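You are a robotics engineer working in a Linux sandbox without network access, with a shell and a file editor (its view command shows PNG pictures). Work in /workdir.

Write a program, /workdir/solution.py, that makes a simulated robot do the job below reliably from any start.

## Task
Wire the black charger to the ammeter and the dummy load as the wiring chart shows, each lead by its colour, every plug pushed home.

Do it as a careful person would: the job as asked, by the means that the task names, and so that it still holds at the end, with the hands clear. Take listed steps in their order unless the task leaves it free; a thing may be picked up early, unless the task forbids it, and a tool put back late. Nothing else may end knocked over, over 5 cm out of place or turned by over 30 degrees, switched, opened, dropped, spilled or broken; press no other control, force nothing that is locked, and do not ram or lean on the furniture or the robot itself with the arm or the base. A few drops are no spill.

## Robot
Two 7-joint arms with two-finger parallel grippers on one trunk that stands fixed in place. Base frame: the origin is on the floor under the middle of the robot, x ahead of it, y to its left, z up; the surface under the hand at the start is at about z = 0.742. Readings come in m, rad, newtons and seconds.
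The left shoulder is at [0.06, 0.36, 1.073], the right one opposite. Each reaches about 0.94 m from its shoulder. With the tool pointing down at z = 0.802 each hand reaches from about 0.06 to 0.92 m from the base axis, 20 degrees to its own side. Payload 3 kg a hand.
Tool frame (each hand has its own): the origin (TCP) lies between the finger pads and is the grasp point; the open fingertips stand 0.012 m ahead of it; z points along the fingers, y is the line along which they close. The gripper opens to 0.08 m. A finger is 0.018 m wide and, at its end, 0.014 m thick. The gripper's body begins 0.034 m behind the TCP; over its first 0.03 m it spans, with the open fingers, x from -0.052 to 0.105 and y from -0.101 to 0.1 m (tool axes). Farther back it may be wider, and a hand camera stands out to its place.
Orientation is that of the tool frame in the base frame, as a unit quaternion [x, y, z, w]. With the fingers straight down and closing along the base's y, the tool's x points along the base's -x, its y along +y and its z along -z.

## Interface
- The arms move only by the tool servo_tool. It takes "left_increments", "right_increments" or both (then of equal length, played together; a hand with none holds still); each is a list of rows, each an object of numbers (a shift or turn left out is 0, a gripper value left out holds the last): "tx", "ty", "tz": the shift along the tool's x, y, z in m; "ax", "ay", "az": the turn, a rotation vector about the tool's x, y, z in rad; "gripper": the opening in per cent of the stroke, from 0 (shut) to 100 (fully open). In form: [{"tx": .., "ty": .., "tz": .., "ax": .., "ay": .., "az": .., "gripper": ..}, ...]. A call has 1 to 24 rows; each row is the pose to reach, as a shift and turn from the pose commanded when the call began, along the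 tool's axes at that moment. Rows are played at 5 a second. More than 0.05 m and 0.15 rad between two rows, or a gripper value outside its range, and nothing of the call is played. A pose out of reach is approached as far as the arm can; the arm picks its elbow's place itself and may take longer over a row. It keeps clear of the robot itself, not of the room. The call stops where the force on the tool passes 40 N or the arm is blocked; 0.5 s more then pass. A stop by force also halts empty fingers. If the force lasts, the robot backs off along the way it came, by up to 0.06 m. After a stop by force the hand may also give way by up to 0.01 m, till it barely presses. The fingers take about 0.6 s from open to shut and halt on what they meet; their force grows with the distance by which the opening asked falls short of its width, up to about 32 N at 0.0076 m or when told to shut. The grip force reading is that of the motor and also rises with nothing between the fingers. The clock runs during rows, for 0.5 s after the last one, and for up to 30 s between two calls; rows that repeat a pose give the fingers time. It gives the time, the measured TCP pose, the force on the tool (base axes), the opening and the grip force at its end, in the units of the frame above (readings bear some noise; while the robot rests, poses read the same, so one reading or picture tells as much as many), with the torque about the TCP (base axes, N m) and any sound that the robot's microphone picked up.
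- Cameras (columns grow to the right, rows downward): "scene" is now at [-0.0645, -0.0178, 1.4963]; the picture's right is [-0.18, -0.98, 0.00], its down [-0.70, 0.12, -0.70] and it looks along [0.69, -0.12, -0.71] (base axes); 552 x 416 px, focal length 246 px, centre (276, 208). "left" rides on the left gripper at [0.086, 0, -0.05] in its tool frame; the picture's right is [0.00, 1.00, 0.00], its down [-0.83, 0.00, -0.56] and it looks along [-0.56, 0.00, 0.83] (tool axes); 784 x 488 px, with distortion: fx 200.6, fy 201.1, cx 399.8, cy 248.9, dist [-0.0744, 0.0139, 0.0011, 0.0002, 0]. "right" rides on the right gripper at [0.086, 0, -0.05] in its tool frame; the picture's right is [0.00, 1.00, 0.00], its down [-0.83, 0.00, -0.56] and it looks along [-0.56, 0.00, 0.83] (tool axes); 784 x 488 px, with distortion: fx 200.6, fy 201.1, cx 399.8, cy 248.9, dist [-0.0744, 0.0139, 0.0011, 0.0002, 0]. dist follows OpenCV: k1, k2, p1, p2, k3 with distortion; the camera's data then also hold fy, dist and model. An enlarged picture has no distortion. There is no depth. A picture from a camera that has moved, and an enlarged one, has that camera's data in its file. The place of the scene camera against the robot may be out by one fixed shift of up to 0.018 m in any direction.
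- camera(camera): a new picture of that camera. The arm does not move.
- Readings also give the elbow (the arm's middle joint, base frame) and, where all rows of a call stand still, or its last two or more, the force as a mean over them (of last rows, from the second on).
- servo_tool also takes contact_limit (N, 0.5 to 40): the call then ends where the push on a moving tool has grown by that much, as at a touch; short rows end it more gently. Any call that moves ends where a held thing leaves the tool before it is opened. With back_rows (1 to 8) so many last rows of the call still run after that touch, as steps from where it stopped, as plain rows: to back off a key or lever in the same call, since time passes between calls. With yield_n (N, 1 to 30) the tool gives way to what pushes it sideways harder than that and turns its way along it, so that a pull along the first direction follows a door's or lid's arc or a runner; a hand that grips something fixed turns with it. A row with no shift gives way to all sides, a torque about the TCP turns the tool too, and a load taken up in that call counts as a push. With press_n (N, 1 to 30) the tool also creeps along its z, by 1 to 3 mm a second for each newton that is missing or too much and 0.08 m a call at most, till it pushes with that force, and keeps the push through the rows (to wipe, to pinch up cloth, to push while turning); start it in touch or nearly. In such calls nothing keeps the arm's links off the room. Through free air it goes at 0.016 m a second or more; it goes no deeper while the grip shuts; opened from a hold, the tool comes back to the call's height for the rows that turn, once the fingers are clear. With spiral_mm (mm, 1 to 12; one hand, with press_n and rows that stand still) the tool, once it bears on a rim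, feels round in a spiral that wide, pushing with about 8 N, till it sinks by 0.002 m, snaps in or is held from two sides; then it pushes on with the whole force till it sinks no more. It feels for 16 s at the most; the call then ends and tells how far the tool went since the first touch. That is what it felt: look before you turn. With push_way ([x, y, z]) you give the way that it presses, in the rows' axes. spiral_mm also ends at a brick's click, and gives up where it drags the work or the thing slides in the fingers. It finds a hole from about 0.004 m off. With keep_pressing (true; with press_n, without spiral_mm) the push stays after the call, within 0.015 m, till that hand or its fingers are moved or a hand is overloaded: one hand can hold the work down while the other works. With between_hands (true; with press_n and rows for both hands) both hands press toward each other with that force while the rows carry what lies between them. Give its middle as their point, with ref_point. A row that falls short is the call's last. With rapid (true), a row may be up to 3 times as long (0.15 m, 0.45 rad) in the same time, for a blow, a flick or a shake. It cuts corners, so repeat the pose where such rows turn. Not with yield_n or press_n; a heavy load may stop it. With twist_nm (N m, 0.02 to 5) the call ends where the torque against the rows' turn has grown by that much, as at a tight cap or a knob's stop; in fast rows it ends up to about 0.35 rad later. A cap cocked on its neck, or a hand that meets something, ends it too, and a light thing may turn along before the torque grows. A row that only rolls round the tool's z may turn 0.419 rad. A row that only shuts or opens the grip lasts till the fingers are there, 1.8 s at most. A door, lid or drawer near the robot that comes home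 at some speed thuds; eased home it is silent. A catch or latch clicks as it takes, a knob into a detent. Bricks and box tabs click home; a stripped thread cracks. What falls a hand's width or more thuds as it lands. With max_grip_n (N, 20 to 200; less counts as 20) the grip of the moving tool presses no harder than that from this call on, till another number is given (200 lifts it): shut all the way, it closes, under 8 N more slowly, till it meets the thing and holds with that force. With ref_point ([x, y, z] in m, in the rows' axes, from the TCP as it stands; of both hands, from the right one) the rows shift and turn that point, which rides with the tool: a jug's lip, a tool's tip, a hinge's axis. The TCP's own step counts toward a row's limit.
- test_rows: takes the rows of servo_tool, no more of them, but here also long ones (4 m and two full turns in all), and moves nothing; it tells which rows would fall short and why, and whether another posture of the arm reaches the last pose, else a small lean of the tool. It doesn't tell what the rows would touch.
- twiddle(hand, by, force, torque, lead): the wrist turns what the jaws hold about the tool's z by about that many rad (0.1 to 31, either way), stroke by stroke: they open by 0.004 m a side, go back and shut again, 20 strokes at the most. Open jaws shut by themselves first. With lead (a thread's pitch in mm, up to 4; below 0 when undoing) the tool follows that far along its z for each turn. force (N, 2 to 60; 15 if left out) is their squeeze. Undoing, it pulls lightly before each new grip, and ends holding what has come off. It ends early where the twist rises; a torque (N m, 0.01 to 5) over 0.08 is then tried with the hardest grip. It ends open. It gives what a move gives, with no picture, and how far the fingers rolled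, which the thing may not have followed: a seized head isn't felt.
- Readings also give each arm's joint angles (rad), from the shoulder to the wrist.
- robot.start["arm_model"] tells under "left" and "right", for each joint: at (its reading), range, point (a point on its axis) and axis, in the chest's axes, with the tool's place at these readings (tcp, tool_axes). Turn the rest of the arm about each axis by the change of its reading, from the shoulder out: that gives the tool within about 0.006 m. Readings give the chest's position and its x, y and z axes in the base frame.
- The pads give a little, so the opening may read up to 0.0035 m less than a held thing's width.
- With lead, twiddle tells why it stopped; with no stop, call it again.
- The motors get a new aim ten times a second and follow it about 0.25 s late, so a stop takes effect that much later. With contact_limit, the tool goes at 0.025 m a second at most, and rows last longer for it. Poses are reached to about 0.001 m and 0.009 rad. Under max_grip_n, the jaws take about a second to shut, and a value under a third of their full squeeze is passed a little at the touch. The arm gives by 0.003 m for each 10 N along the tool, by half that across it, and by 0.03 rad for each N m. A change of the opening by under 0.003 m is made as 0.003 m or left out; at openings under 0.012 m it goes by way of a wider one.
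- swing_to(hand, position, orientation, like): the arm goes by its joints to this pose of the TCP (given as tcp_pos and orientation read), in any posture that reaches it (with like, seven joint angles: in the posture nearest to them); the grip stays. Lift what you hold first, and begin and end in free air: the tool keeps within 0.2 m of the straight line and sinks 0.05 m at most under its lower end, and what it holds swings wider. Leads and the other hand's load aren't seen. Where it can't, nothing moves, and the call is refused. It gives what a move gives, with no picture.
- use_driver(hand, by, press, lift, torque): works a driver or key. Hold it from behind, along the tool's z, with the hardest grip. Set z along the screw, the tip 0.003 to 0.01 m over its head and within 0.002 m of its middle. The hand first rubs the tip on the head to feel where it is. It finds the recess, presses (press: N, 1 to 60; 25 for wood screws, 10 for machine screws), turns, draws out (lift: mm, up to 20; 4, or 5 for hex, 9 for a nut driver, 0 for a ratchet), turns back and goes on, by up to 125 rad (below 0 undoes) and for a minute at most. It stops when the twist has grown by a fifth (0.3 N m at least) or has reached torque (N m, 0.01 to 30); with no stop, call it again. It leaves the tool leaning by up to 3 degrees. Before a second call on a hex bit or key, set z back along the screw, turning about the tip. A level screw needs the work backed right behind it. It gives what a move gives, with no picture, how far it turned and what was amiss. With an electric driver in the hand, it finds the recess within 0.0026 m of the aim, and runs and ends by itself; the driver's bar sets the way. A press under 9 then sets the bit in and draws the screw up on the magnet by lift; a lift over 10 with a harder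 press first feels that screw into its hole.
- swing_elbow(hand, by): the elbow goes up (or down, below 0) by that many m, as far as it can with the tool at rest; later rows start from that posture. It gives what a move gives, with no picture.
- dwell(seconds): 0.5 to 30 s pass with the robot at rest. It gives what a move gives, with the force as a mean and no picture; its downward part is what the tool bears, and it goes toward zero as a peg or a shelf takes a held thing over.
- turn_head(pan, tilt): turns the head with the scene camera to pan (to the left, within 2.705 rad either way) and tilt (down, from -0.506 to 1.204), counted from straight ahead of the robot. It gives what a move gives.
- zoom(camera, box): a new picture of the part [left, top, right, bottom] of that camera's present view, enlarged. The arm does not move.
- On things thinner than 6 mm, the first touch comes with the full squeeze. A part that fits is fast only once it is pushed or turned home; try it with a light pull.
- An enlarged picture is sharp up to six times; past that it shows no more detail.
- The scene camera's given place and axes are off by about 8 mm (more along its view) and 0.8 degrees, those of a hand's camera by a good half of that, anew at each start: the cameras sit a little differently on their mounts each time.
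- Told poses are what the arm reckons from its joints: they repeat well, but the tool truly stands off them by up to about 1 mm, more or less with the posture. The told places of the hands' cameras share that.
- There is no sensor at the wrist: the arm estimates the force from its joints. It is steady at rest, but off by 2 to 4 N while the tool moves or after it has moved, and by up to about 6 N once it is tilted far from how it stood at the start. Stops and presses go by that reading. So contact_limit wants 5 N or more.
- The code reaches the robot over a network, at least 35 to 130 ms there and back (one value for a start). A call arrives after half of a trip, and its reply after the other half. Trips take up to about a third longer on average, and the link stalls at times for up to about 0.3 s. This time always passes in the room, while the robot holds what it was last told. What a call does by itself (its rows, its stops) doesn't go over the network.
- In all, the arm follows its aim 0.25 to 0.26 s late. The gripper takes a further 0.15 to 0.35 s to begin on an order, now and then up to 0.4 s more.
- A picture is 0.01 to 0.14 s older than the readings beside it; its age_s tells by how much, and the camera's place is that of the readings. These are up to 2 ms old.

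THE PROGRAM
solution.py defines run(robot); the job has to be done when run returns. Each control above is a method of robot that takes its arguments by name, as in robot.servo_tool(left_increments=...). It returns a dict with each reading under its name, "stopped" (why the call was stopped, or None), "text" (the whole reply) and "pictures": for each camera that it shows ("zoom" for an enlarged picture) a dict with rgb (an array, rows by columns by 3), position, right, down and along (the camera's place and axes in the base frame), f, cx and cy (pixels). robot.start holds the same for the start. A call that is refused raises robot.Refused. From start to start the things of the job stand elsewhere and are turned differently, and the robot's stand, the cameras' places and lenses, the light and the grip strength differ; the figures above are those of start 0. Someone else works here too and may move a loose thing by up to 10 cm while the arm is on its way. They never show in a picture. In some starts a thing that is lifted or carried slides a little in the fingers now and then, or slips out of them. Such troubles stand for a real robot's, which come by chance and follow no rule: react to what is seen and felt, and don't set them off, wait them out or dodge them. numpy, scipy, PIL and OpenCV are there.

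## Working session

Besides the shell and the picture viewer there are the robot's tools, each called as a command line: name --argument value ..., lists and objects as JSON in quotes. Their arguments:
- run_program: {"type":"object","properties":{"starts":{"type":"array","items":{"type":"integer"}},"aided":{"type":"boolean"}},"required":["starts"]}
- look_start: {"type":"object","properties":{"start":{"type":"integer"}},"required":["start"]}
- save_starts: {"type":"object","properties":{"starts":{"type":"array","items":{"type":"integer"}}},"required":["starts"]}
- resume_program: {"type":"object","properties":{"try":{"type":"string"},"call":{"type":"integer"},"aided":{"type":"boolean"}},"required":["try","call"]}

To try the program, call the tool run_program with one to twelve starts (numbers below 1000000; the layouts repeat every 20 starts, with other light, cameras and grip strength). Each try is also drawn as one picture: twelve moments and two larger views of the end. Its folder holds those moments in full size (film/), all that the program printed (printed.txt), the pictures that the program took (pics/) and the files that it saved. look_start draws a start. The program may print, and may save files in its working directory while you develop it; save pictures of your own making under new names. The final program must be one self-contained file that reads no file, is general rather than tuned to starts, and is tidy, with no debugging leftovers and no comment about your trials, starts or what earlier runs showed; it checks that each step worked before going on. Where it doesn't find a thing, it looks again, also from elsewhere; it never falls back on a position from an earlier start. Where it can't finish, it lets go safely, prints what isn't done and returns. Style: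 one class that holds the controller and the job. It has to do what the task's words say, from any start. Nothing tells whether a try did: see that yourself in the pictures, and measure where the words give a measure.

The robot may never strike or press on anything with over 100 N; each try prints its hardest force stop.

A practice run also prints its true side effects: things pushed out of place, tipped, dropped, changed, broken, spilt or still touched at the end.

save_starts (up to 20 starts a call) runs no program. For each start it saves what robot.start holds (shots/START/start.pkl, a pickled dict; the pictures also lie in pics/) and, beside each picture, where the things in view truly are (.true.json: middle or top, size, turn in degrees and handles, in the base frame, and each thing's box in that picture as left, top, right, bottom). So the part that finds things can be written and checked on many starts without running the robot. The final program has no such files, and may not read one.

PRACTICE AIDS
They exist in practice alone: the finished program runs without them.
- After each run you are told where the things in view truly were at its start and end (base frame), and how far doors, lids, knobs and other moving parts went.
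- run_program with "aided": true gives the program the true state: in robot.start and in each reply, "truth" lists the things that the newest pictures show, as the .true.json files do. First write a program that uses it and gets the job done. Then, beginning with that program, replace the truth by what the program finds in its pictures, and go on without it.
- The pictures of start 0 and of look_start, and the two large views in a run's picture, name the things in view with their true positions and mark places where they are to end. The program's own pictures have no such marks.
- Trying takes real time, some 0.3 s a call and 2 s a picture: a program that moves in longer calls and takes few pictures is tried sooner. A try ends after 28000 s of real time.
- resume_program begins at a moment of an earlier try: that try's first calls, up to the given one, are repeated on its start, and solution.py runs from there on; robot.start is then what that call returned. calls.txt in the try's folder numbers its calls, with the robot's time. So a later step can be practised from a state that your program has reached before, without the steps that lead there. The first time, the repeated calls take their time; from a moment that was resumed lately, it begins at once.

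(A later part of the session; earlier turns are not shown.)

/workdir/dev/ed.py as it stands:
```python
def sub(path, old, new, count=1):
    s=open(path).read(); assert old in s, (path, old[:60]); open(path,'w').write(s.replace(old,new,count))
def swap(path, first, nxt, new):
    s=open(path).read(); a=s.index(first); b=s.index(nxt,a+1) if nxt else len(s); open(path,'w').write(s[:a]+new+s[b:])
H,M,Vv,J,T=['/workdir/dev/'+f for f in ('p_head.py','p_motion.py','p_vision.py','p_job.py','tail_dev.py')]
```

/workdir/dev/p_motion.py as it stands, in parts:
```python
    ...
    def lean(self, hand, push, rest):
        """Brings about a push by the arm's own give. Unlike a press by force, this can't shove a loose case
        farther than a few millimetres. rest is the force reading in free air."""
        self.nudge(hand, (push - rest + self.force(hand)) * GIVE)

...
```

```bash
cd /workdir; sed -n 1,340p dev/p_job.py
```

```text
    # ------------------------------------------------------------------ survey

    def camera_pose(self, hand, at, yaw, tilt):
        """The tool's pose that puts the hand's camera at a point."""
        pose = np.array([*at, yaw, tilt, 0.0])
        return self.shifted(pose, -self.axes_of(pose) @ self.nominal_at[hand])

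    def panel_line(self):
        """The x of the fixed panels and the y of the middle of the three cases."""
        return self.places["ammeter"][0], (self.places["charger"][1] + self.places["load"][1]) / 2

    def find_devices(self):
        for hand, x, y in (("right", 0.36, 0.0), ("right", 0.46, -0.12), ("left", 0.36, 0.16), ("left", 0.48, 0.24), ("right", 0.28, 0.0)):
            self.travel(hand, self.camera_pose(hand, (x, y, TABLE + 0.30), 0, rad(15)), opening=0.08)
            self.balance_white(self.picture(hand))
            view = self.close_up(hand, [(x + 0.3, y + dy, TABLE + SOCKET_HEIGHT) for dy in (-0.33, 0.33)], 0.03)
            for device in DEVICES:
                place = None if device in self.places else self.spot_device(view, device)
                if place is not None:
                    self.places[device] = place
            if len(self.places) == len(DEVICES):
                return
        raise Setback("not found: " + ", ".join(d for d in DEVICES if d not in self.places))

    def sight_rings(self, view, places, reach):
        """Where the free sockets of the devices at about the given places show in a picture."""
        sightings = []
        for device, place in places.items():
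            yaw = place[3]
            for colour in DEVICES[device].sockets:
                near = self.socket(device, colour, place)
                ray = near - self.eye(view)[0]
                distance = np.linalg.norm(ray)
                if (device, colour) in self.seated or ray @ self.heading(yaw) < 0.45 * distance:
                    continue
                point, score = self.find_ring(view, near, yaw, reach)
                if score > 0.45:
                    sightings.append(Rec(view=view, device=device, colour=colour, point=point, pixel=self.project(view, point),
                                         metres=distance / view.focal[0], error=0.0002 + 0.3 * distance / view.focal[0]))
        return sightings

    def adjust(self, sightings):
        """Fits the devices' places and the errors of the camera mounts to all sightings of the rings."""
        before = np.concatenate([self.mount[hand] for hand in HANDS] + [self.places[device] for device in DEVICES])
        prior = np.append(np.zeros(12), before[12:])
        spread = np.array(([0.004] * 3 + [0.01] * 3) * 2 + [0.03, 0.03, 0.002, 0.2] * 3)

        def unpack(z):
            x = prior + z * spread
            return dict(zip(HANDS, x[:12].reshape(2, 6))), dict(zip(DEVICES, x[12:].reshape(3, 4)))

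        def residual(z):
            mounts, places = unpack(z)
            misses = [(self.project(s.view, self.socket(s.device, s.colour, places[s.device]), mounts[s.view.hand]) - s.pixel)
                      * s.metres / s.error for s in sightings]
            heights = [(place[2] - TABLE - SOCKET_HEIGHT) / 0.0007 for place in places.values()]
            return np.concatenate([*misses, heights, z])

        self.mount, self.places = unpack(least_squares(residual, (before - prior) / spread, loss="soft_l1", max_nfev=25).x)

    def calibrate(self):
        """Each hand looks at the sockets from several sides, which gives their places and its camera's error."""
        sightings = []
        for hand, devices in (("right", ("ammeter", "load")), ("left", ("ammeter", "charger"))):
            x = min(self.places[device][0] for device in devices)
            y = np.mean([self.places[device][1] for device in devices])
            own = 0
            for back, aside, height, yaw, tilt in ((0.25, 0, 0.28, 0, 0), (0.14, 0.1, 0.2, -50, 0), (0.21, 0, 0.09, 0, 25),
                                                   (0.19, -0.1, 0.13, 35, 20), (0.13, 0, 0.2, 0, -15)):
                pose = self.camera_pose(hand, (x - back, y + SIDE[hand] * aside, TABLE + height), SIDE[hand] * rad(yaw), rad(tilt))
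                while self.within_reach(hand, pose) is None or self.clearance(pose, 0.08) < 0.02:
                    pose = self.shifted(pose, [-0.02, SIDE[hand] * 0.015, 0.005])
                self.travel(hand, pose, opening=0.08)
                view = self.picture(hand)
                if not own:
                    self.balance_white(view)
                seen = self.sight_rings(view, self.places, 0.014 if own < 12 else 0.008)
                own += len(seen)
                sightings += seen
                self.adjust(sightings)
            if own < 10:
                raise Setback(f"the {hand} camera saw too few sockets")

    def sight_charger(self, hand):
        """The loose charger's present place, from its free sockets, or None if none of them shows."""
        if all(("charger", colour) in self.seated for colour in DEVICES["charger"].sockets):
            return None
        place = self.places["charger"]
        view = self.close_up(hand, place[:3], 0.13)
        seen = self.sight_rings(view, {"charger": place}, 0.012)
        if not seen:
            found = self.spot_device(view, "charger")
            if found is None:
                return None
            place = np.array([*found[:2], place[2], found[3]])
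            seen = self.sight_rings(view, {"charger": place}, 0.012)
        spread = np.array([0.02, 0.02, 0, 0.03])

        def residual(z):
            misses = [(self.project(view, self.socket("charger", s.colour, place + z * spread)) - s.pixel) * s.metres / 0.0005 for s in seen]
            return np.concatenate([*misses, z])

        return place + least_squares(residual, np.zeros(4), loss="soft_l1").x * spread

    def look_round(self, attempt=0):
        """Looks over the bench from above and lists the plugs that are still to be wired."""
        hand = self.watcher
        x, y = self.panel_line()
        back, aside, height = ((0.24, 0, 0.33), (0.2, 0.17, 0.29), (0.2, -0.17, 0.29), (0.3, 0, 0.29), (0.16, 0, 0.27))[attempt % 5]
        pose = self.camera_pose(hand, (x - back, y + aside + SIDE[hand] * 0.03, TABLE + height), 0, rad(-5))
        if self.within_reach(hand, pose) is None:
            hand = self.watcher = HANDS[1 - HANDS.index(hand)]
        self.park(HANDS[1 - HANDS.index(hand)])
        self.unwind(hand)
        self.travel(hand, pose, opening=0.08, step=0.048)
        seen = self.sight_charger(hand)
        if seen is not None:
            self.places["charger"] = seen
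        halves = [self.close_up(hand, [(x + dx, y + side * dy, TABLE) for dx, dy in ((-0.31, -0.03), (-0.31, 0.34), (0.07, 0.4))], 0.005)
                  for side in (-1, 1)]
        self.bench = self.whole_bench = self.top_view([self.picture(hand), *halves], (x - 0.1, y), (0.26, 0.5))
        for socket in sorted(self.seated, reverse=True):
            if self.came_out(*socket):
                self.seated.remove(socket)
        self.loose = [plug for colour in CHART if self.free_sockets(colour) for plug in self.likely_plugs(colour)]

    def came_out(self, device, colour):
        """Whether a socket that had its plug shows empty again. Black doesn't show against the charger's case,
        so there it counts whether more black plugs lie about than there should be."""
        if (device, colour) == ("charger", "black"):
            return sum(plug.doubt < 0.25 for plug in self.find_plugs(colour)) > len(self.free_sockets(colour))
        plug = self.seated_plug(device, colour)
        view = self.best_view(plug.at)
        return self.body_shows(view, plug) < 0.3 and self.find_ring(view, plug.at, plug.yaw, 0.005)[1] > 0.64

    def likely_plugs(self, colour):
        """The loose plugs of a lead: what shows now, and what was seen before and may be half hidden now."""
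        found = self.find_plugs(colour)
        for plug in found:
            if plug.doubt > 0.25:
                plug.doubt += 0.2 * sum(c == colour and np.linalg.norm(at - self.middle(plug)) < 0.012 for c, at in self.mirages)
        for old in [plug for plug in self.loose if plug.colour == colour]:
            same = [plug for plug in found if np.linalg.norm(self.middle(plug) - self.middle(old)) < 0.008]
            shows = self.body_shows(self.best_view(old.at), old)
            if not same and shows > 0.5:
                old.doubt, old.sure = max(old.doubt, 0.4), False
                found.append(old)
            elif same and old.sure and same[0].doubt > 0.25 and shows > 0.55:
                found = [old if plug is same[0] else plug for plug in found]
        return sorted((plug for plug in found if plug.doubt < 0.6), key=lambda p: p.doubt)[:len(self.free_sockets(colour))]

    # ------------------------------------------------------------------ planning

    def grip_pose(self, plug, tilt, reverse=False):
        """The pose that grips a lying plug."""
        height = 0.012 * np.cos(tilt) + 0.009 * abs(np.sin(tilt)) + GRIP_LIFT
        back = BODY / 2 + (GRIP_BACK - BODY / 2) * tilt / rad(28) * (-1 if reverse else 1)
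        at = plug.at - back * self.heading(plug.yaw)
        return np.array([at[0], at[1], TABLE + height, plug.yaw + np.pi * reverse, tilt, 0.0])

    def hold_of(self, plug, pose):
        """How a plug lies in the hand: how far its shoulder is ahead of and above the tool's middle when
        the plug is level, and the tilt that the tool then has."""
        offset = plug.at - pose[:3]
        return np.array([offset @ self.heading(pose[3]), offset[2], pose[4]])

    def holding_pose(self, hold, at, yaw, roll=0.0):
        """The tool's pose that brings a held plug's shoulder level to a point."""
        offset = Rotation.from_euler("ZX", [yaw, roll]).apply([hold[0], 0, hold[1]])
        return np.array([*(at - offset), yaw, hold[2], roll])

    def seat_pose(self, hand, hold, socket, seated):
        """The pose at which a held plug is home, rolled as far as the neighbours require, and the hand's room there."""
        seats = [(None, -1.0)]
        for roll in rad(sorted(range(-39, 40, 3), key=abs)):
            pose = self.within_reach(hand, self.holding_pose(hold, self.socket(*socket), self.places[socket[0]][3], roll))
            if pose is not None and seats[-1][1] < 0.005:
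                seats.append((pose, min(self.clearance(pose, 0.021, seated=seated - {socket}), 0.005)))
        return max(seats, key=lambda seat: seat[1] if seat[0] is None else seat[1] - 0.001 * abs(seat[0][5]))

    def finger_clutter(self, pose):
        """The share of the open fingers' landing places that cables cover."""
        along, across = np.meshgrid(np.linspace(-0.012, 0.012, 13), np.r_[-0.028:-0.011:0.002, 0.012:0.029:0.002])
        points = pose[:3] + along[..., None] * self.heading(pose[3]) + across[..., None] * self.heading(pose[3] + np.pi / 2)
        return self.clutter(points)

    def grip_fits(self, hand, plug, tilt, reverse=False, ignore=(), room=0.004):
        """The grip pose if the arm reaches it and the hand has room on its way down, else None."""
        pose = self.within_reach(hand, self.grip_pose(plug, tilt, reverse))
        if pose is None or any(self.clearance(self.shifted(pose, UP * z), GRIP_OPEN, (plug, *ignore)) < room for z in (0, 0.02, 0.04)):
            return None
        return pose

    def grips(self, plug, ignore=(), room=0.004):
        """All ways to take hold of a plug, whether or not it can then be wired."""
        for hand, reverse, tilt in product(HANDS, (False, True), rad(np.array([8, 25, -20]))):
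            pose = self.grip_fits(hand, plug, tilt, reverse, ignore, room)
            if pose is not None:
                yield hand, tilt, reverse, pose

    def nearest_case(self, point):
        """The distance of a point from the nearest case, and that case's yaw."""
        return min((self.case_distance(device, point), place[3]) for device, place in self.places.items())

    def gap(self, plug, other):
        """The least distance between the axes of two plugs."""
        one, two = (self.along(p, np.linspace(-PIN, BODY + TAIL, 8)) for p in (plug, other))
        return np.linalg.norm(one[:, None] - two, axis=-1).min()

    @staticmethod
    def moved(plug, shift):
        return Rec(colour=plug.colour, at=plug.at + shift, yaw=plug.yaw)

    def in_the_way(self, spot, plug):
        """Whether a plug that is put on a spot lies where another one still has to be raked out."""
        for other in self.stuck:
            room, yaw = self.nearest_case(self.middle(other))
            lane = [self.moved(other, -s * self.heading(yaw)) for s in np.arange(0, OPEN_GROUND - room + 0.01, 0.02)]
            if other is not plug and any(self.gap(spot, place) < 0.04 for place in lane):
                return True
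        return False

    def seat_room(self, socket, seated):
        """The most room that either hand has at a socket."""
        holds = [np.array([GRIP_BACK, -0.008 - GRIP_LIFT, rad(tilt)]) for tilt in (27, 31)]
        return max(self.seat_pose(hand, hold, socket, seated)[1] for hold in holds for hand in HANDS)

    def obstructs(self, socket):
        """Whether a plug in this socket would cramp the hand at a free one, more so than the other way round."""
        for other in self.free_sockets():
            left = self.seat_room(other, self.seated | {socket}) if other != socket and other[0] == socket[0] else np.inf
            if left < 0.003 and left < min(self.seat_room(other, self.seated) - 0.0005, self.seat_room(socket, self.seated | {other})):
                return True
        return False

    def direct_moves(self, plug, devices, ignore=()):
        """The ways to take a plug from where it lies straight to a socket."""
        for device, hand in product(devices, HANDS):
            for tilt in rad([27, 31, 22]):
                pose = self.grip_fits(hand, plug, tilt, ignore=ignore)
                if pose is None:
                    continue
                seat, room = self.seat_pose(hand, self.hold_of(plug, pose), (device, plug.colour), self.seated)
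                if room > 0:
                    strain = max(self.stretch(hand, p)[0] for p in (pose, seat))
                    cost = (10 * max(strain - 0.64, 0) + 0.3 * abs(pose[3] - seat[3]) + abs(seat[5]) + 3 * self.finger_clutter(pose)
                            + 3 * np.linalg.norm((seat - pose)[:3]) + 4 * self.nearest_case(plug.at)[0] + 300 * max(0.003 - room, 0))
                    yield Rec(act=self.wire, plug=plug, hand=hand, tilt=tilt, reverse=False, device=device, cost=cost, path=[pose, seat])
                if room > 0.003:
                    break

    def staging_moves(self, plug, devices):
        """The ways to lay a plug down elsewhere so that it can be wired from there."""
        x, y = self.panel_line()
        anchors = [self.socket(*key) for key in self.seated if key[1] == plug.colour]
        grips = list(self.grips(plug))
        spots = []
        for back, aside, yaw in product(np.arange(0.08, 0.22, 0.02), np.arange(-0.3, 0.31, 0.03), rad(np.arange(-66, 67, 22))):
            spot = Rec(colour=plug.colour, at=np.array([x - back, y + aside, TABLE + PLUG_HALF]), yaw=yaw)
            if grips and np.linalg.norm(spot.at - plug.at) > 0.03 and all(np.linalg.norm(spot.at - at) < LEAD_REACH for at in anchors):
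                spot.cost = (8 * self.clutter_round(spot.at, yaw) + 2 * np.linalg.norm(spot.at - plug.at)
                             + 0.1 * abs(self.wrap(yaw - plug.yaw)) + 0.05 * abs(yaw) + 0.05 * self.random.random())
                spots.append(spot)
        count = 0
        for spot in sorted(spots, key=lambda s: s.cost)[:300]:
            for hand, tilt, reverse, pose in [] if self.in_the_way(spot, plug) else grips:
                down = self.grip_fits(hand, spot, tilt, reverse, ignore=(plug,), room=0.008)
                if down is not None and abs(down[3] - pose[3]) < rad(200):
                    if any(self.stretch(m.hand, m.path[0])[0] < 0.675 for m in self.direct_moves(spot, devices, ignore=(plug,))):
                        count += 1
                        yield Rec(act=self.relay, plug=plug, hand=hand, tilt=tilt, reverse=reverse, path=[pose, down],
                                  cost=spot.cost + 3 * self.finger_clutter(pose))
                    break
            if count >= 4:
                return

    def rake_entry(self, hand, plug, point, way, yaw, wanted):
        """Where the shut fingertips can come down beyond a point, as near to the wanted gap as there is room for.
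        Gives the poses of the descent and the gap, or None."""
        for gap, tilt in product(np.arange(wanted, 0.001, -0.002), rad(np.array([12, 20, 27, 33]))):
            heel = 0.012 * np.sin(tilt) + 0.009 * np.cos(tilt) * (way @ self.heading(yaw))
            at = point - (gap + 0.014 * abs(way @ self.heading(yaw + np.pi / 2))) * way - heel * self.heading(yaw)
            height = 0.012 * np.cos(tilt) + 0.009 * np.sin(tilt) + 0.001
            start = self.within_reach(hand, np.array([at[0], at[1], TABLE + height, yaw, tilt, 0]))
            if start is None or self.clearance(start, 0, (plug,)) < 0.0015:
                continue
            descent = [self.shifted(start, 0.015 * UP - s * self.axes_of(start)[:, 2]) for s in (0.05, 0.033, 0.017, 0)]
            if all(self.clearance(pose, 0, (plug,)) > 0.0015 for pose in descent):
                return [descent[0], descent[-1], start], gap
        return None

    def raking_moves(self, plug, devices):
        """The ways to shove a plug, or tow it by its cable, to where it can be gripped. Each names the plug
        that it would run into, if any."""
        yaw = self.nearest_case(self.middle(plug))[1]
        others = [other for other in self.loose if other is not plug]
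        cable = self.trace_cable(plug)
        handles = [(self.along(plug, back), self.heading(plug.yaw), gap) for back, gap in ((0.023, 0.016), (0.046, 0.01))]
        handles += [(b, b - a, 0.01) for a, b in zip(cable, cable[1:])]
        for turn in rad(np.array([180, 155, 205, 130, 230, 90, 270, 45, 315, 0])):
            way = self.heading(yaw + turn)
            ends = []
            for length in np.arange(0.03, 0.155, 0.015):
                spot = self.moved(plug, length * way)
                if spot.at[0] > self.panel_line()[0] - 0.25 and next(self.grips(spot, self.loose, 0.012), None):
                    lane = [self.moved(plug, s * way) for s in np.arange(0.015, length, 0.015)]
                    blocker = next((other for other in others if self.gap(spot, other) < 0.04
                                    or any(self.gap(place, other) < min(0.022, self.gap(plug, other) - 0.002) for place in lane)), None)
                    ends.append((2 * length + 0.5 * self.in_the_way(spot, plug) + (blocker is not None), length, blocker))
            if not ends:
                continue
            cost, length, blocker = min(ends, key=lambda end: end[0])
            for hand, (point, line, wanted) in product(HANDS, handles):
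                entry = self.rake_entry(hand, plug, point, way, yaw, wanted) if abs(way @ line) < 0.82 * np.linalg.norm(line) else None
                if entry is not None:
                    descent, gap = entry
                    slack = max(np.linalg.norm(point - plug.at) - 0.03, 0)
                    end = self.shifted(descent[-1], (gap - 0.5 * wanted + length + 0.6 * slack) * way)
                    if self.within_reach(hand, end) is not None and all(
                            self.clearance(pose, 0, self.loose) > 0.0015 for pose in self.between([descent[-1], end], 0.015, 1)):
                        ground = descent[-1][:3] + np.mgrid[-0.008:0.009:0.002, -0.014:0.015:0.002, 0:1].reshape(3, -1).T
                        yield Rec(act=self.rake, plug=plug, hand=hand, path=[descent[-1], end], descent=descent, blocker=blocker,
                                  cost=cost + 0.15 * abs(turn - np.pi) + 3 * slack + 0.6 * (1 - gap / wanted) + self.clutter(ground)
                                  + self.stretch(hand, descent[-1])[0] + 0.25 * self.setbacks_at(plug) * self.random.random())

    def towing_moves(self, plug, devices):
        """The ways for the right hand to take a plug and draw its lead out from under the charger."""
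        x = self.panel_line()[0]
        for hand, tilt, reverse, pose in self.grips(plug):
            spots = [Rec(at=np.array([x - back, self.places["charger"][1] - aside, TABLE + PLUG_HALF]), yaw=rad(-110))
                     for back, aside in ((0.22, 0.66), (0.16, 0.36))]
            far, down = (self.within_reach(hand, self.grip_pose(spot, tilt, reverse)) for spot in spots)
            if hand == "right" and far is not None and down is not None:
                yield Rec(act=self.tow, plug=plug, hand=hand, tilt=tilt, reverse=reverse, path=[pose, far, down],
                          cost=10 * plug.at[0] + abs(pose[3] - far[3]) / 5)

    def setbacks_at(self, plug):
        return sum(colour == plug.colour and np.linalg.norm(at - plug.at) < 0.015 for colour, at in self.failures)

    def best_move(self, kind, plugs, devices, patience):
```

```bash
cd /workdir; sed -n 340,680p dev/p_job.py
```

```text
    def best_move(self, kind, plugs, devices, patience):
        """The cheapest move of a kind that the arm can follow, leaving out plugs at which too many have failed."""
        moves = [move for plug in plugs if self.setbacks_at(plug) < patience for move in kind(plug, devices)]
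        for move in sorted(moves, key=lambda m: m.cost + 0.3 * self.setbacks_at(m.plug))[:8]:
            self.park(HANDS[1 - HANDS.index(move.hand)])
            path = [self.shifted(pose, UP * z) for pose in move.path for z in (0.07, 0, 0.07)]
            if self.arm_follows(move.hand, path[:-1]):
                return move
        return None

    def freeing_move(self, plugs):
        """Rakes a plug into the open, or first lays aside another that is in the way of that."""
        move = self.best_move(self.raking_moves, plugs, None, 7)
        if move and move.blocker:
            devices = [device for device, _ in self.free_sockets(move.blocker.colour)]
            return self.best_move(self.staging_moves, [move.blocker], devices, 2) or move
        return move

    def next_move(self):
        """While no plugs stand in the way, all loose ones are brought into the open. Then they are wired lead by
        lead, from the panels toward the robot: straight to a socket if that can be done, else by way of a better spot."""
        def room(plug):
            return self.nearest_case(self.middle(plug))[0]

        self.stuck = [plug for plug in self.loose if not next(self.grips(plug, self.loose), None)]
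        for plug in sorted(self.stuck, key=room, reverse=True):
            move = self.freeing_move([plug])
            if move:
                return move
        usable = [socket for socket in self.free_sockets() if self.seat_room(socket, self.seated) > 0]
        harmless = [socket for socket in usable if not self.obstructs(socket)]
        leads = {plug.colour: [p for p in self.loose if p.colour == plug.colour] for plug in self.loose}
        order = sorted(leads, key=lambda c: (min(p.doubt for p in leads[c]) > 0.35, len(self.free_sockets(c)), min(map(room, leads[c]))))
        for sockets, patience in ((harmless, 5), (harmless, 10), (usable, 20)):
            for colour in order:
                devices = [device for device, c in sockets if c == colour]
                if devices and sum(c == colour for c, _ in self.failures) < patience:
                    move = (self.best_move(self.direct_moves, leads[colour], devices, 2)
                            or self.best_move(self.staging_moves, leads[colour], devices, 3) or self.freeing_move(leads[colour]))
                    if move:
                        return move
        return None

    # ------------------------------------------------------------------ handling

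    def look_down_on(self, hand, point, yaw, margin, opening):
        """A close picture of a point from above."""
        pose = self.camera_pose(hand, point + 0.17 * UP, yaw, rad(-5))
        for _ in range(12):
            if self.within_reach(hand, pose) is not None and self.clearance(pose, opening) > 0.015:
                self.travel(hand, self.within_reach(hand, pose), opening=opening)
                return self.close_up(hand, point, margin)
            pose = self.shifted(pose, [-0.015, SIDE[hand] * 0.008, 0.003])
        raise Setback("there is no view from above")

    def landing(self, plug, pose):
        """How far along a plug the fingers come down so as to miss the cables; from there they slide to the grip."""
        def cost(offset):
            path = [self.shifted(pose, s * self.heading(plug.yaw)) for s in np.linspace(0, offset, 4)]
            if min(self.clearance(p, GRIP_OPEN, (plug,)) for p in path) < 0.002:
                return np.inf
            chance = 0.03 * self.setbacks_at(plug) * self.random.random()
            return self.finger_clutter(path[-1]) + (0.6 if offset < 0 else 1.2) * abs(offset) + chance

        return min(np.arange(-8, 8) * 0.005, key=cost)

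    def inspect(self, hand, plug, yaw, tolerance):
        """Corrects a plug's place from a close picture; it is a setback if the plug is farther off than a tolerance."""
        middle = self.middle(plug)
        view = self.look_down_on(hand, middle, yaw, 0.06, GRIP_OPEN)
        self.bench = self.top_view([view], middle, (0.075, 0.075))
        near = [p for p in self.find_plugs(plug.colour) if p.doubt < 0.55 and np.linalg.norm(self.middle(p) - middle) < 0.025]
        seen = self.refine_plug(view, near[0]) if near else None
        if seen is None:
            self.mirages.append((plug.colour, middle))
            self.loose = [other for other in self.loose if other is not plug]
            raise Setback(f"no {plug.colour} plug lies where one seemed to be")
        off = np.linalg.norm(seen.at - plug.at)
        plug.at, plug.yaw, plug.doubt, plug.sure = seen.at, seen.yaw, min(plug.doubt, 0.2), True
        if off > tolerance:
            raise Setback(f"the {plug.colour} plug doesn't lie as it was seen")

    def pick(self, move):
        """Looks at the plug once more from close by, grips it and tells how it lies in the hand."""
        hand, plug = move.hand, move.plug
        self.watcher = hand
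        self.inspect(hand, plug, move.path[0][3], 0.015)
        pose = self.grip_fits(hand, plug, move.tilt, move.reverse, room=0.0015)
        if pose is None:
            raise Setback(f"there is no room to grip the {plug.colour} plug")
        offset = self.landing(plug, pose)
        down = self.shifted(pose, offset * self.heading(plug.yaw))
        self.travel(hand, self.shifted(down, UP * 0.045))
        self.move(hand, self.shifted(down, UP * 0.018), step=0.02)
        self.settle(hand, self.shifted(down, UP * 0.018))
        if self.move(hand, down, step=0.004, touch=7):
            if self.here(hand)[2] > pose[2] + 0.003:
                raise Setback(f"something is in the way of the fingers at the {plug.colour} plug")
            pose = self.raised(pose, max(pose[2], self.here(hand)[2] + 0.0005))
        if np.abs(self.here(hand) - pose)[:3].max() > 0.001:
            self.move(hand, pose, step=0.005, touch=10)
        if self.grip(hand, 0) or not self.holds_plug(hand):
            raise Setback(f"the fingers didn't close on the {plug.colour} plug")
        self.loose = [other for other in self.loose if other is not plug]
        hold = self.hold_of(plug, self.here(hand))
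        self.back_out(hand, plug)
        return hold

    def back_out(self, hand, plug):
        """Draws a gripped plug backward along the bench, so that a cable lying across it slides off over the pin."""
        path = [self.shifted(self.here(hand), 0.003 * UP)]
        for _ in range(5):
            pose = self.shifted(path[-1], 0.0005 * UP - 0.01 * self.heading(plug.yaw))
            tail = self.along(plug, BODY + TAIL + 0.01 * len(path))
            if self.clearance(pose, 0.013) < 0.003 or self.within_reach(hand, pose) is None or self.nearest_case(tail)[0] < 0.01:
                break
            path.append(pose)
        self.move(hand, *path)

    def holds_plug(self, hand):
        return 0.0105 < self.opening(hand) < 0.0148 and self.reading[hand + "_grasp_force"] > 10

    def carry(self, hand, goal):
        now = self.here(hand)
        path = self.route(hand, now, goal, 0.013)
        if self.move(hand, self.raised(now, min(now[2] + 0.02, path[0][2])), *path, step=0.022, touch=14):
            raise Setback("a cable is caught")
        if not self.holds_plug(hand):
            raise Setback("the plug slipped out of the fingers")

    def measure_hold(self, hand, colour, hold):
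        """A carried plug may have slid in the fingers, so its lie is read off a close picture. None if that is unclear."""
        at, axes = self.held_plug(self.tool(hand), hold)
        view = self.close_up(hand, at + axes @ [CHAMFER - BODY, 0, 0], 0.013)
        seen, score = self.read_hold(view, hold)
        if score < 1.2 or not self.tail_shows(view, colour, seen):
            return None
        if abs(seen[2] - hold[2]) > rad(14) or abs(seen[0] - GRIP_BACK) > 0.009:
            raise Setback("the plug has slid too far in the fingers")
        return seen

    def let_go(self, hand):
        """Opens the fingers and draws them off along their own line, then upward."""
        self.grip(hand, 0.022)
        clear = self.shifted(self.here(hand), -0.035 * self.tool(hand)[1][:, 2])
        self.move(hand, clear, self.shifted(clear, [-0.01, 0, 0.04]), step=0.018)

    def lay_down(self, hand, pose):
        self.carry(hand, self.shifted(pose, UP * 0.015))
        self.move(hand, pose, step=0.004, touch=6)
        self.let_go(hand)

    def relay(self, move):
        self.pick(move)
        self.lay_down(move.hand, move.path[1])

    def push_home(self, hand, seat, rest):
        """Finds the socket and pushes harder and harder till the plug snaps home. Pushing a little downward
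        too helps to keep a loose case in its place."""
        ahead = self.heading(seat[3])

        def depth():
            return (self.here(hand) - seat)[:3] @ ahead

        self.feel_in(hand, ahead)
        entered = 0.002 - PIN < depth() < 0.001 and np.linalg.norm(np.cross((self.here(hand) - seat)[:3], ahead)) < 0.006
        for forward, down in ((12, 0), (22, 2), (29, 4), (31, 7), (33, 9), (34, 10), (35, 10)):
            if self.snapped() or not entered or depth() > 0.008 or (forward > 25 and depth() < -0.009):
                break
            self.lean(hand, forward * ahead - down * UP, rest)
        home = self.snapped()
        self.ease(hand, rest)
        if entered and not home and abs(depth()) < 0.0025:
            before = depth()
            self.lean(hand, -8 * ahead, rest)
            home = before - depth() < 0.001
            self.ease(hand, rest)
        return home

    def wire(self, move):
        hand, socket = move.hand, (move.device, move.plug.colour)
        hold = self.pick(move)
        seat = move.path[1]
        ahead = self.heading(seat[3])
        ready = self.shifted(seat, 0.06 * (UP - ahead))
        self.carry(hand, ready)
        if move.device == "charger":
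            seen = self.sight_charger(hand)
            if seen is not None and np.linalg.norm((seen - self.places["charger"])[:2]) > 0.012:
                raise Setback("the charger has been moved")
        for again in (False, True):
            seen = self.measure_hold(hand, move.plug.colour, hold)
            if seen is not None:
                hold = seen
            elif again:
                break
            seat, room = self.seat_pose(hand, hold, socket, self.seated)
            if room < -0.0015:
                raise Setback(f"the hand has no room at the {socket[1]} socket of the {socket[0]}")
            before = self.shifted(seat, -(PIN + 0.005) * ahead)
            self.move(hand, self.shifted(before, -0.015 * ahead + 0.01 * UP), self.shifted(before, -0.012 * ahead), step=0.018)
            self.move(hand, before, step=0.004, touch=10)
            self.settle(hand, before)
            home = self.push_home(hand, seat, self.force(hand))
            if move.device == "charger":
                self.places["charger"][:3] += np.clip((self.here(hand) - seat)[:3] @ ahead - 0.001, 0, 0.012) * ahead
            if home:
                self.seated.add(socket)
                self.failures = [failure for failure in self.failures if failure[0] != socket[1]]
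                self.let_go(hand)
                return
            self.move(hand, self.shifted(self.here(hand), -0.025 * ahead), step=0.005)
            self.move(hand, ready, step=0.018)
        raise Setback(f"the {socket[1]} plug didn't go into the {socket[0]}")

    def rake(self, move):
        hand, (start, end) = move.hand, move.path
        self.watcher = hand
        if move.plug.doubt > 0.35 and not move.plug.sure:
            self.inspect(hand, move.plug, start[3], 0.005)
        self.failures.append((move.plug.colour, move.plug.at))
        self.travel(hand, move.descent[0], opening=0)
        if self.move(hand, move.descent[1], step=0.006, touch=8):
            self.move(hand, move.descent[0], step=0.015)
            raise Setback(f"something is in the way of the fingers over the {move.plug.colour} plug")
        self.settle(hand, move.descent[1])
        way = (end - start)[:3] / np.linalg.norm((end - start)[:3])
        if self.move(hand, start, step=0.003, touch=6) and self.here(hand)[2] > start[2] + 0.002:
            further = self.shifted(start, 0.01 * way)
            self.move(hand, self.raised(further, self.here(hand)[2] + 0.001), step=0.005, touch=12)
            self.move(hand, further, step=0.003, touch=6)
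        self.move(hand, self.raised(end, max(end[2], self.here(hand)[2] + 0.0005)), step=0.005, touch=12)
        now = self.shifted(self.here(hand), -0.008 * way)
        self.move(hand, self.shifted(now, 0.003 * UP), self.shifted(now, 0.02 * UP), self.shifted(now, 0.06 * UP), step=0.02)

    def tow(self, move):
        """Draws a lead out from under the charger. If it is hooked round a foot, the charger is tipped to let it go."""
        self.pick(move)
        far = self.raised(move.path[1], TABLE + 0.09)
        path = [self.raised(self.here("right"), TABLE + 0.05), far]
        if self.move("right", *path, step=0.02, touch=7):
            self.move("right", self.between([self.here("right"), path[0]], 0.015, 1)[0])
            self.tow_under_foot(far)
        self.lay_down("right", self.raised(self.bare_spot(self.raised(move.path[2], far[2])), move.path[2][2]))

    def tow_under_foot(self, far):
        """The left fingertips press on the top of the charger's side and lift it onto its right feet, a little
        more each time that the right hand still feels the lead held back."""
        place, (width, depth, height) = self.places["charger"], DEVICES["charger"].size
        ahead, left = self.heading(place[3]), self.heading(place[3] + np.pi / 2)
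        beside = (self.within_reach("left", np.array([*(place[:3] + along * ahead + (width / 2 + 0.025) * left)[:2], TABLE + height - 0.005,
                                                      place[3] - np.pi / 2, rad(20), 0])) for along in np.arange(depth / 2, 0.03, -0.01))
        pose = next(filter(lambda p: p is not None, beside), None)
        if pose is None:
            raise Setback("the charger's side is out of reach")
        above = self.shifted(pose, 0.05 * UP)
        self.move("left", *self.route("left", self.here("left"), above, 0), opening=0)
        if self.move("left", pose, step=0.01, touch=7):
            raise Setback("something is in the way beside the charger")
        rest = self.force("left")
        self.move("left", self.shifted(pose, -0.011 * left), step=0.003, touch=5)
        for _ in range(4):
            self.lean("left", -11 * left, rest)
        lift, lifts, held = 0.004 * UP - 0.0024 * left, 0, True
        while held and lifts < 4:
            for _ in range(1 if lifts else 2):
                self.nudge("left", lift, (0.25, 0.5, 0.75, 1, 1))
                lifts += 1
            held = self.move("right", far, step=0.02, touch=7)
        self.nudge("left", -lifts * lift, np.linspace(0.1, 1, 10))
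        self.move("left", pose, above, step=0.01)
        self.park("left")
        if held:
            raise Setback("the lead is still held under the charger")

    def bare_spot(self, now):
        """The level pose near the present one under which the bench was barest at the last look."""
        self.bench = self.whole_bench

        def cost(pose):
            return (8 * self.clutter_round(pose[:3] + GRIP_BACK * self.heading(pose[3]), pose[3])
                    + 2 * np.linalg.norm((pose - now)[:2]) + 0.1 * self.random.random())

        return min((np.array([self.panel_line()[0] - back, now[1] + aside, *now[2:5], 0.0])
                    for back, aside in product(np.arange(0.12, 0.23, 0.02), np.arange(-0.06, 0.061, 0.02))), key=cost)

    def recover(self):
        """Puts down whatever a hand still holds and lifts both hands clear."""
        for hand in HANDS:
            now = self.here(hand)
            if 0.002 < self.opening(hand) < 0.02 and now[2] > TABLE + 0.025:
                with suppress(*self.troubles):
                    self.move(hand, self.bare_spot(now), step=0.02, touch=12)
                with suppress(*self.troubles):
                    self.move(hand, self.raised(self.here(hand), TABLE + 0.019) * [1, 1, 1, 1, 1, 0], step=0.004, touch=6)
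            elif now[2] > TABLE + 0.16:
                continue
            with suppress(*self.troubles):
                self.let_go(hand)

    def work(self):
        """Looks, makes the best move and looks again, till all plugs show in their sockets or nothing helps."""
        looks = 0
        for _ in range(70):
            move = None
            try:
                self.look_round(looks)
                if not self.free_sockets():
                    return
                move = self.next_move()
                looks = 0 if move else looks + 1
                if move:
                    move.act(move)
            except self.troubles as trouble:
                print("Trying again:", trouble)
                if move:
                    self.failures.append((move.plug.colour, move.plug.at))
                else:
                    looks += 1
                self.recover()
            if looks > 6:
                return

    def run(self):
        try:
            self.find_devices()
            self.calibrate()
            self.work()
        except self.troubles as trouble:
            print("Giving up:", trouble)
        for hand in HANDS:
            with suppress(*self.troubles):
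                self.park(hand)
        for device, colour in self.free_sockets():
            print(f"Not done: the {colour} lead isn't plugged into the {device}.")
```

```bash
cd /workdir; cat dev/tail_dev.py dev/tail_exp.py dev/tail_final.py dev/build.sh dev/s.sh dev/log.sh
```

```text
import pickle, time, traceback
np.set_printoptions(precision=4, suppress=True, linewidth=220)
class Dev(Wiring):
    nv = 0; truth = []; extra = {}
    def log(self, *a): print('[%6.1f]' % self.reading['time_s'], *a, flush=True)
    def keep(self, tag, view, **extra):
        Dev.nv += 1
        d = dict(view.__dict__); d['rgb'] = cv2.imencode('.png', view.rgb.astype(np.uint8)[..., ::-1])[1].tobytes()
        pickle.dump(dict(view=d, mount=dict(self.mount), white=dict(self.white), mat_light=dict(self.mat_light), places=dict(self.places), seated=set(self.seated), truth=self.truth,
                         nominal=(self.nominal_at, self.nominal_axes), reading={k: v for k, v in self.reading.items() if k.startswith(('left', 'right'))}, **extra, **self.extra), open('v%03d_%s.pkl' % (Dev.nv, tag), 'wb'))
    def picture(self, hand):
        v = super().picture(hand); self.keep(self.tag, v); return v
    def close_up(self, hand, points, margin):
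        v = super().close_up(hand, points, margin); self.keep(self.tag + 'Z', v, points=points); return v
    def __init__(self, robot):
        outer = self
        class R:
            Refused = robot.Refused; start = robot.start
            def __getattr__(s, n):
                def f(**k):
                    r = getattr(robot, n)(**k)
                    if n in ('camera', 'zoom'): outer.truth = r.get('truth', [])
                    if n == 'test_rows' and 'fall short' in r['text']: outer.log('   test:', r['text'][:150])
                    if n == 'swing_to': outer.log('   swing', r[k['hand'] + '_joint angles'])
                    if n == 'servo_tool':
                        ex = [x for x in r['text'].split('\n') if not x.startswith(('left', 'right', 'chest', 'head', 'time'))]
                        if ex: outer.log('   *', ' | '.join(x.split('; the commanded')[0][:110] for x in ex))
                    return r
                return f
        self.tag = 'x'
        super().__init__(R())
    def true_plugs(self, colour): return [t for t in self.truth if t['name'] == colour + ' banana plug']
    def err(self, p):
        T = self.true_plugs(p.colour); c = p.at - 0.0115 * self.heading(p.yaw)
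        return min(((c - t['centre']) for t in T), key=np.linalg.norm)[:2] * 1000 if T else np.zeros(2)
    def move(self, hand, *path, **k):
        try: return super().move(hand, *path, **k)
        except Setback as e:
            if 'short' in str(e): self.log('   SHORT at', np.r_[self.here(hand)[:3], np.degrees(self.here(hand)[3:])].round(3), 'goal', np.r_[path[-1][:3], np.degrees(path[-1][3:])].round(3), self.reading[hand + '_joint angles'], [f.name for f in traceback.extract_stack()[-4:-1]])
            raise
    def find_devices(self):
        self.tag = 'dev'; super().find_devices(); self.log('devices', self.places)
    def calibrate(self):
        self.tag = 'cal'; super().calibrate(); self.log('calibrated', self.places, self.mount)
        S = self.S; r = np.array([(self.project(s.view, self.socket(s.device, s.colour)) - s.pixel) * s.metres * 1000 for s in S])
        self.log('  n', len(S), 'rms mm', np.sqrt((r ** 2).mean(0)), 'max', np.abs(r).max())
    def adjust(self, S): self.S = S; super().adjust(S)
    def look_round(self, attempt=0):
        self.tag = 'ov'; super().look_round(attempt)
        self.log('look', attempt, ' '.join('%s(%.3f,%.3f,%d|%.2f e%.0f)' % (p.colour[0], *p.at[:2], np.degrees(p.yaw), p.doubt, np.linalg.norm(self.err(p))) for p in self.loose),
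                 [(t['centre'], t['yaw']) for t in self.truth if t['name'] == 'tested charger'])
    def next_move(self):
        t = time.time(); m = super().next_move()
        if m: self.log('MOVE', m.act.__name__, m.plug.colour, m.hand, getattr(m, 'device', ''), 'c%.2f' % m.cost, [np.r_[p[:2].round(3), np.degrees(p[3:]).round()].tolist() for p in m.path], 'v%d' % Dev.nv, 'stuck', ''.join(p.colour[0] for p in self.stuck), '%.0fs' % (time.time() - t))
        else: self.log('no move', 'v%d' % Dev.nv)
        return m
    def inspect(self, hand, plug, yaw, tol):
        self.tag = 'pick'; self.extra = dict(plug=dict(plug.__dict__)); super().inspect(hand, plug, yaw, tol)
    def pick(self, move):
        self.colour = move.plug.colour; h = super().pick(move)
        self.log('  picked', 'err', self.err(move.plug).round(1), 'hold', h * [1000, 1000, 57.3], 'w', self.opening(move.hand), 'grip', self.reading[move.hand + '_grasp_force'])
        return h
    def landing(self, plug, pose):
        o = super().landing(plug, pose); self.log('  landing %.3f clutter %.2f' % (o, self.finger_clutter(pose))); return o
    def true_hold(self, hand, colour):
        pose = self.here(hand); T = self.true_plugs(colour)
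        if not T: return None
        t = min(T, key=lambda t: np.linalg.norm(t['centre'] - pose[:3])); pitch = rad(t['tilt'] - 90)
        F = Rotation.from_euler('ZX', [pose[3], pose[5]]).as_matrix(); c = F.T @ (t['centre'] - pose[:3]); pitch /= np.cos(pose[5])
        sh = c + 0.0115 * np.array([np.cos(pitch), 0, np.sin(pitch)])
        return np.array([sh[0] * np.cos(pitch) + sh[2] * np.sin(pitch), -sh[0] * np.sin(pitch) + sh[2] * np.cos(pitch), pose[4] - pitch]), c[1]
    def measure_hold(self, hand, colour, hold):
        self.tag = 'hold'; self.extra = dict(hold=hold, colour=self.colour); K = np.array([1000, 1000, 57.3])
        r = super().measure_hold(hand, colour, hold); th = self.true_hold(hand, self.colour); h = hold if r is None else r
        self.log('  hold', (hold * K).round(1), '>', 'unclear' if r is None else (h * K).round(1), 'err', th and ((h - th[0]) * K).round(1), 'w', self.opening(hand))
        return r
    def lean(self, hand, push, rest):
        super().lean(hand, push, rest); F = Rotation.from_euler('Z', self.seat[3]).as_matrix()
        self.leans.append('%.0f/%.0f@%.1f' % (*(F.T @ (rest - self.force(hand)))[:2], (F.T @ (self.here(hand) - self.seat)[:3])[0] * 1000))
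    def push_home(self, hand, seat, rest):
        self.seat, self.leans = seat, []; home = super().push_home(hand, seat, rest); F = Rotation.from_euler('Z', seat[3]).as_matrix()
        self.log('  INSERT', home, (F.T @ (self.here(hand) - seat)[:3] * 1000).round(1), ' '.join(self.leans))
        return home
    def run(self):
        super().run(); self.log('END seated', len(self.seated))

def run(robot):
    try: Dev(robot).run()
    except KeyboardInterrupt: pass
    except Exception: print('\n'.join(l for l in traceback.format_exc().split('\n') if '^' not in l and '~~' not in l))
    print('\n' * 3000 + 'end')

def resumed(robot, run, n):
    import glob, re
    d = pickle.load(open(glob.glob('/workdir/runs/%s/v%03d_*.pkl' % (run, n))[0], 'rb'))
    first = pickle.load(open('/workdir/shots/%d/start.pkl' % (int(re.search(r'start(\d+)', run).group(1)) % 20), 'rb'))
    now = robot.start
    class P:
        Refused = robot.Refused; start = dict(first, pictures={h: robot.camera(camera=h)['pictures'][h] for h in HANDS})
        def __getattr__(s, n): return getattr(robot, n)
    j = Dev(P()); j.reading = dict(first, **now)
    j.mount, j.white, j.mat_light, j.places, j.seated = d['mount'], d['white'], d['mat_light'], d['places'], d['seated']
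    j.nominal_at, j.nominal_axes = d['nominal']
    for h in HANDS: j.aim[h] = np.zeros(6); j.aim[h] = j.here(h)
    return j

def guarded(f):
    def run(robot):
        try: f(robot)
        except Exception: print('\n'.join(l for l in traceback.format_exc().split('\n') if '^' not in l and '~~' not in l))
        print('\n' * 3000 + 'end')
    return run


@guarded
def run(robot):
    j = resumed(robot, '018_start16', 28)
    def truth():
        T = robot.camera(camera='scene').get('truth', []) + robot.camera(camera='right').get('truth', [])+ robot.camera(camera='left').get('truth', [])
        return list({(t['name'][:8], tuple(t['centre'])): (t['name'][0], t['centre'], t['yaw'], t['tilt']) for t in T if t['name'] in ('tested charger', 'yellow banana plug')}.values())
    nudge, move = j.nudge, j.move
    def n(h, *a): nudge(h, *a); print('nudge', j.here(h)[:3], j.force(h).round(1), [t for t in truth() if t[0] == 't'][:1])
    def m(h, *a, **k):
        r = move(h, *a, **k)
        if k.get('touch'): print('move', h, r, j.here(h)[:3], j.force(h).round(1), truth())
        return r
    j.look_round()
    mv = j.best_move(j.towing_moves, [p for p in j.loose if p.colour == 'yellow'], None, 3); print(mv.path)
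    j.nudge, j.move = n, m
    mv.act(mv)
    j.look_round()


def run(robot):
    Wiring(robot).run()
#!/bin/bash
cd /workdir/dev; k=${1:-dev}
{ cat p_head.py; echo 'class Wiring:'; cat p_motion.py p_vision.py p_job.py; if [ $k = exp ]; then cat tail_dev.py; fi; cat tail_$k.py; } > /workdir/solution.py; echo built $k
#!/bin/bash
# short log
X="${X:-landing\|went.*sank\|swing\|picked\|] look\|] devices\|calibrated\|rms\|heard: snap *$}" W=${W:-150} /workdir/dev/log.sh "$@" | sed 's/^\[ *\([0-9]*\)[.0-9]*\]/\1/; s/, /,/g'
#!/bin/bash
# log.sh run [from] [count]
grep -v '^$' /workdir/runs/$1/printed.txt | sed -e 's/stops so far: [0-9]*, the hardest at [0-9]* N\( | \)\?//; s/the \(left\|right\) tool went since the first touch: /went /; s/stopped in row [0-9]* ([a-z ]*): it sank and bears again, or is held from two sides/sank/; s/stopped in row \([0-9]*\) ([a-z ]*): the force on the tool changed by as much as was asked/TOUCH row \1/; s/\.0,/,/g; s/\.0\]/]/g; s/  */ /g; s/(the readings.*//; s/ \[\]$//' | grep -v '\* *$' | grep -v "${X:-^zzz}" | cut -c1-${W:-200} | tail -n +${2:-1} | head -${3:-200}
```

```bash
cd /workdir/dev; python3 - <<'E'
from ed import *
sub(T,"""        super().lean(hand, push, rest); F = Rotation""","""        super().lean(hand, push, rest)
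        if not hasattr(self, 'seat'): return
        F = Rotation""")
E
cd ..; dev/build.sh exp
```

```text
built exp
```

resume_program --try "018_start16" --call 65 --aided true

```text
start 16: the program ran to its end; ended at 210 s after 85 calls; force stops 0; side effects: wr yellow lead a is still touched; picture: runs/022_start16/film.png
truly, at the start (base frame, m): red test lead middle [0.438, -0.224, 0.743]; red banana plug middle [0.486, -0.081, 0.748], turned -166.0 degrees; red banana plug middle [0.526, -0.102, 0.748], turned -168.0 degrees; black test lead middle [0.636, -0.234, 0.744]; black banana plug middle [0.636, -0.111, 0.748], turned -62.0 degrees; black banana plug middle [0.677, -0.091, 0.748], turned -71.0 degrees; yellow test lead middle [0.645, 0.176, 0.744]; yellow banana plug middle [0.603, 0.031, 0.748], turned -97.0 degrees; yellow banana plug middle [0.649, 0.025, 0.748], turned -98.0 degrees; green test lead middle [0.419, 0.211, 0.741]; green banana plug middle [0.486, 0.076, 0.748], turned -48.0 degrees; green banana plug middle [0.523, 0.103, 0.748], turned 19.0 degrees; tested charger middle [0.776, 0.192, 0.786], turned -72.0 degrees; nut spinner middle [0.599, 0.362, 0.757], turned 0.0 degrees; blue bus bar middle [0.529, 0.455, 0.755], turned 93.0 degrees; red bus bar middle [0.594, 0.455, 0.755], turned -87.0 degrees
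truly, at the end (base frame, m): red test lead middle [0.438, -0.224, 0.743]; red banana plug middle [0.486, -0.081, 0.748], turned -166.0 degrees; red banana plug middle [0.526, -0.102, 0.748], turned -168.0 degrees; black test lead middle [0.52, -0.314, 0.744]; black banana plug middle [0.548, -0.184, 0.748], turned -117.0 degrees; black banana plug middle [0.598, -0.179, 0.748], turned -41.0 degrees; yellow test lead middle [0.612, 0.048, 0.763]; yellow banana plug middle [0.529, -0.182, 0.799], turned -92.0 degrees; yellow banana plug middle [0.657, 0.051, 0.748], turned -109.0 degrees; green test lead middle [0.419, 0.211, 0.741]; green banana plug middle [0.486, 0.076, 0.748], turned -48.0 degrees; green banana plug middle [0.523, 0.103, 0.748], turned 19.0 degrees; brown return box left front ear middle [0.507, -0.449, 0.741], turned to -0.0 degrees (shut 90.0, open 0.0); brown return box left side middle [0.576, -0.449, 0.741], turned to 0.0 degrees (shut 90.0, open 0.0); brown return box left back ear middle [0.643, -0.449, 0.741], turned to 0.0 degrees (shut 90.0, open 0.0); brown return box left lid wing middle [0.709, -0.459, 0.741], turned to 0.0 degrees (shut 90.0, open 0.0)
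truly, parts that move: brown return box inner wall turns from 90 (shut) to 0 (open) degrees: 0 at the start, 0 to 0 on the way, 0 at the end; brown return box wall top turns from 90 (shut) to 0 (open) degrees: -0 at the start, -0 to -0 on the way, -0 at the end; brown return box front wall turns from 90 (shut) to 0 (open) degrees: -0 at the start, -0 to -0 on the way, -0 at the end; brown return box left front ear turns from 90 (shut) to 0 (open) degrees: -0 at the start, -0 to -0 on the way, -0 at the end; brown return box left side turns from 90 (shut) to 0 (open) degrees: 0 at the start, 0 to 0 on the way, 0 at the end; brown return box left back ear turns from 90 (shut) to 0 (open) degrees: 0 at the start, 0 to 0 on the way, 0 at the end; brown return box left lid wing turns from 90 (shut) to 0 (open) degrees: 0 at the start, 0 to 0 on the way, 0 at the end





















































































































































































































































































































































































































































































































































































































































































































































































































































































































































































































































































































































































































































































































































































































































































































































































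










































































































































































































































































































































































































































































































































































































































































































































































































































































































































































































end
```

```bash
cd /workdir; X=zzz W=220 dev/log.sh 022_start16 | tail -60
```

```text
[ 132] look 0 r(0.491,-0.070,61|0.04 e1) r(0.532,-0.091,62|0.05 e1) y(0.648,0.016,-97|0.05 e2) y(0.532,0.018,-119|0.06 e3) b(0.602,-0.167,68|0.09 e2) b(0.550,-0.171,84|0.17 e1) g(0.494,0.069,-53|0.05 e3) g(0.531,0.095,-5
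[array([0.5384, 0.0296, 0.7596, 1.0614, 0.1396, 0. ]), array([ 0.4892, -0.4959, 0.7596, 1.2217, 0.1396, 0. ]), array([ 0.5492, -0.1959, 0.7596, 1.2217, 0.1396, 0. ])]
[ 146.3] landing 0.000 clutter 0.00
move right False [0.5363 0.0283 0.7596] [-0.2 0.2 0.6] [('y', [0.536, 0.026, 0.748], -121, 90), ('y', [0.649, 0.025, 0.748], -74, 90), ('t', [0.776, 0.192, 0.786], -72, 0)]
[ 158.3] picked err [-0.4 1. ] hold [-12.9893 -11.2 8.038 ] w 0.0122 grip 33.9
[ 158.3] * TOUCH row 13
move right True [ 0.5381 -0.1165 0.8067] [-0.8 1.5 0.4] [('y', [0.537, -0.118, 0.796], -76, 91), ('y', [0.65, 0.037, 0.748], 104, 90), ('y', [0.537, -0.118, 0.795], -76, 91)]
move left False [0.7455 0.2877 0.8264] [ 1.8 -1. 2.7] [('y', [0.538, -0.104, 0.794], -79, 91), ('y', [0.65, 0.036, 0.748], 101, 90), ('t', [0.779, 0.187, 0.786], -69, 0)]
move left False [0.749 0.2759 0.8264] [1.2 0.2 0.1] [('y', [0.539, -0.104, 0.794], -79, 91), ('y', [0.65, 0.036, 0.748], 101, 90), ('t', [0.779, 0.187, 0.786], -69, 0), ('y', [0.538, -0.104, 0.794], -79, 91)]
nudge [0.7505 0.2731 0.8255] [ 1.3 -0.7 0.6] [('t', [0.779, 0.187, 0.786], -69, 0)]
nudge [0.7502 0.2703 0.8255] [1.1 0.9 0.8] [('t', [0.779, 0.187, 0.786], -69, 0)]
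nudge [0.7506 0.2703 0.8253] [-3.9 5.1 3.4] [('t', [0.779, 0.187, 0.786], -69, 0)]
nudge [0.7506 0.2704 0.8252] [-1.7 6.7 2.8] [('t', [0.779, 0.187, 0.786], -69, 0)]
nudge [0.7506 0.2702 0.8254] [ 0.5 9.3 -4.3] [('t', [0.779, 0.187, 0.786], -69, 0)]
nudge [0.7512 0.2688 0.8278] [-1.3 10.9 -6.7] [('t', [0.779, 0.186, 0.787], -69, 1)]
[ 188.8] * TOUCH row 4
move right True [ 0.5313 -0.1636 0.8088] [ 1.3 4.2 -0.6] [('y', [0.531, -0.165, 0.798], -77, 91), ('y', [0.657, 0.05, 0.748], -145, 90), ('t', [0.779, 0.18, 0.786], -67, 0)]
nudge [0.751 0.2635 0.8322] [-1. 3.9 -2.1] [('t', [0.779, 0.18, 0.786], -67, 0)]
[ 194.7] * TOUCH row 1
move right True [ 0.5305 -0.1703 0.8094] [0.1 3.5 0.8] [('y', [0.53, -0.172, 0.798], -78, 91), ('y', [0.657, 0.051, 0.748], -137, 90), ('t', [0.779, 0.178, 0.786], -66, 0)]
nudge [0.7513 0.2625 0.8348] [-0.6 3.5 -2.1] [('t', [0.779, 0.178, 0.786], -66, 0)]
[ 198.5] * TOUCH row 2
move right True [ 0.5296 -0.1801 0.8107] [ 1.8 3.5 -0.4] [('y', [0.529, -0.182, 0.8], -63, 91), ('y', [0.657, 0.051, 0.748], -107, 90), ('t', [0.78, 0.176, 0.786], -65, 0)]
nudge [0.749 0.2706 0.8203] [ 2.5 -1.6 2.7] [('t', [0.78, 0.176, 0.786], -65, 0)]
Traceback (most recent call last):
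 File "solution.py", line 1588, in run
 try: f(robot)
 File "solution.py", line 1609, in run
 mv.act(mv)
 File "solution.py", line 1383, in tow
 self.tow_under_foot(far)
 File "solution.py", line 1414, in tow_under_foot
 raise Setback("the lead is still held under the charger")
<run_path>.Setback: the lead is still held under the charger
end
```

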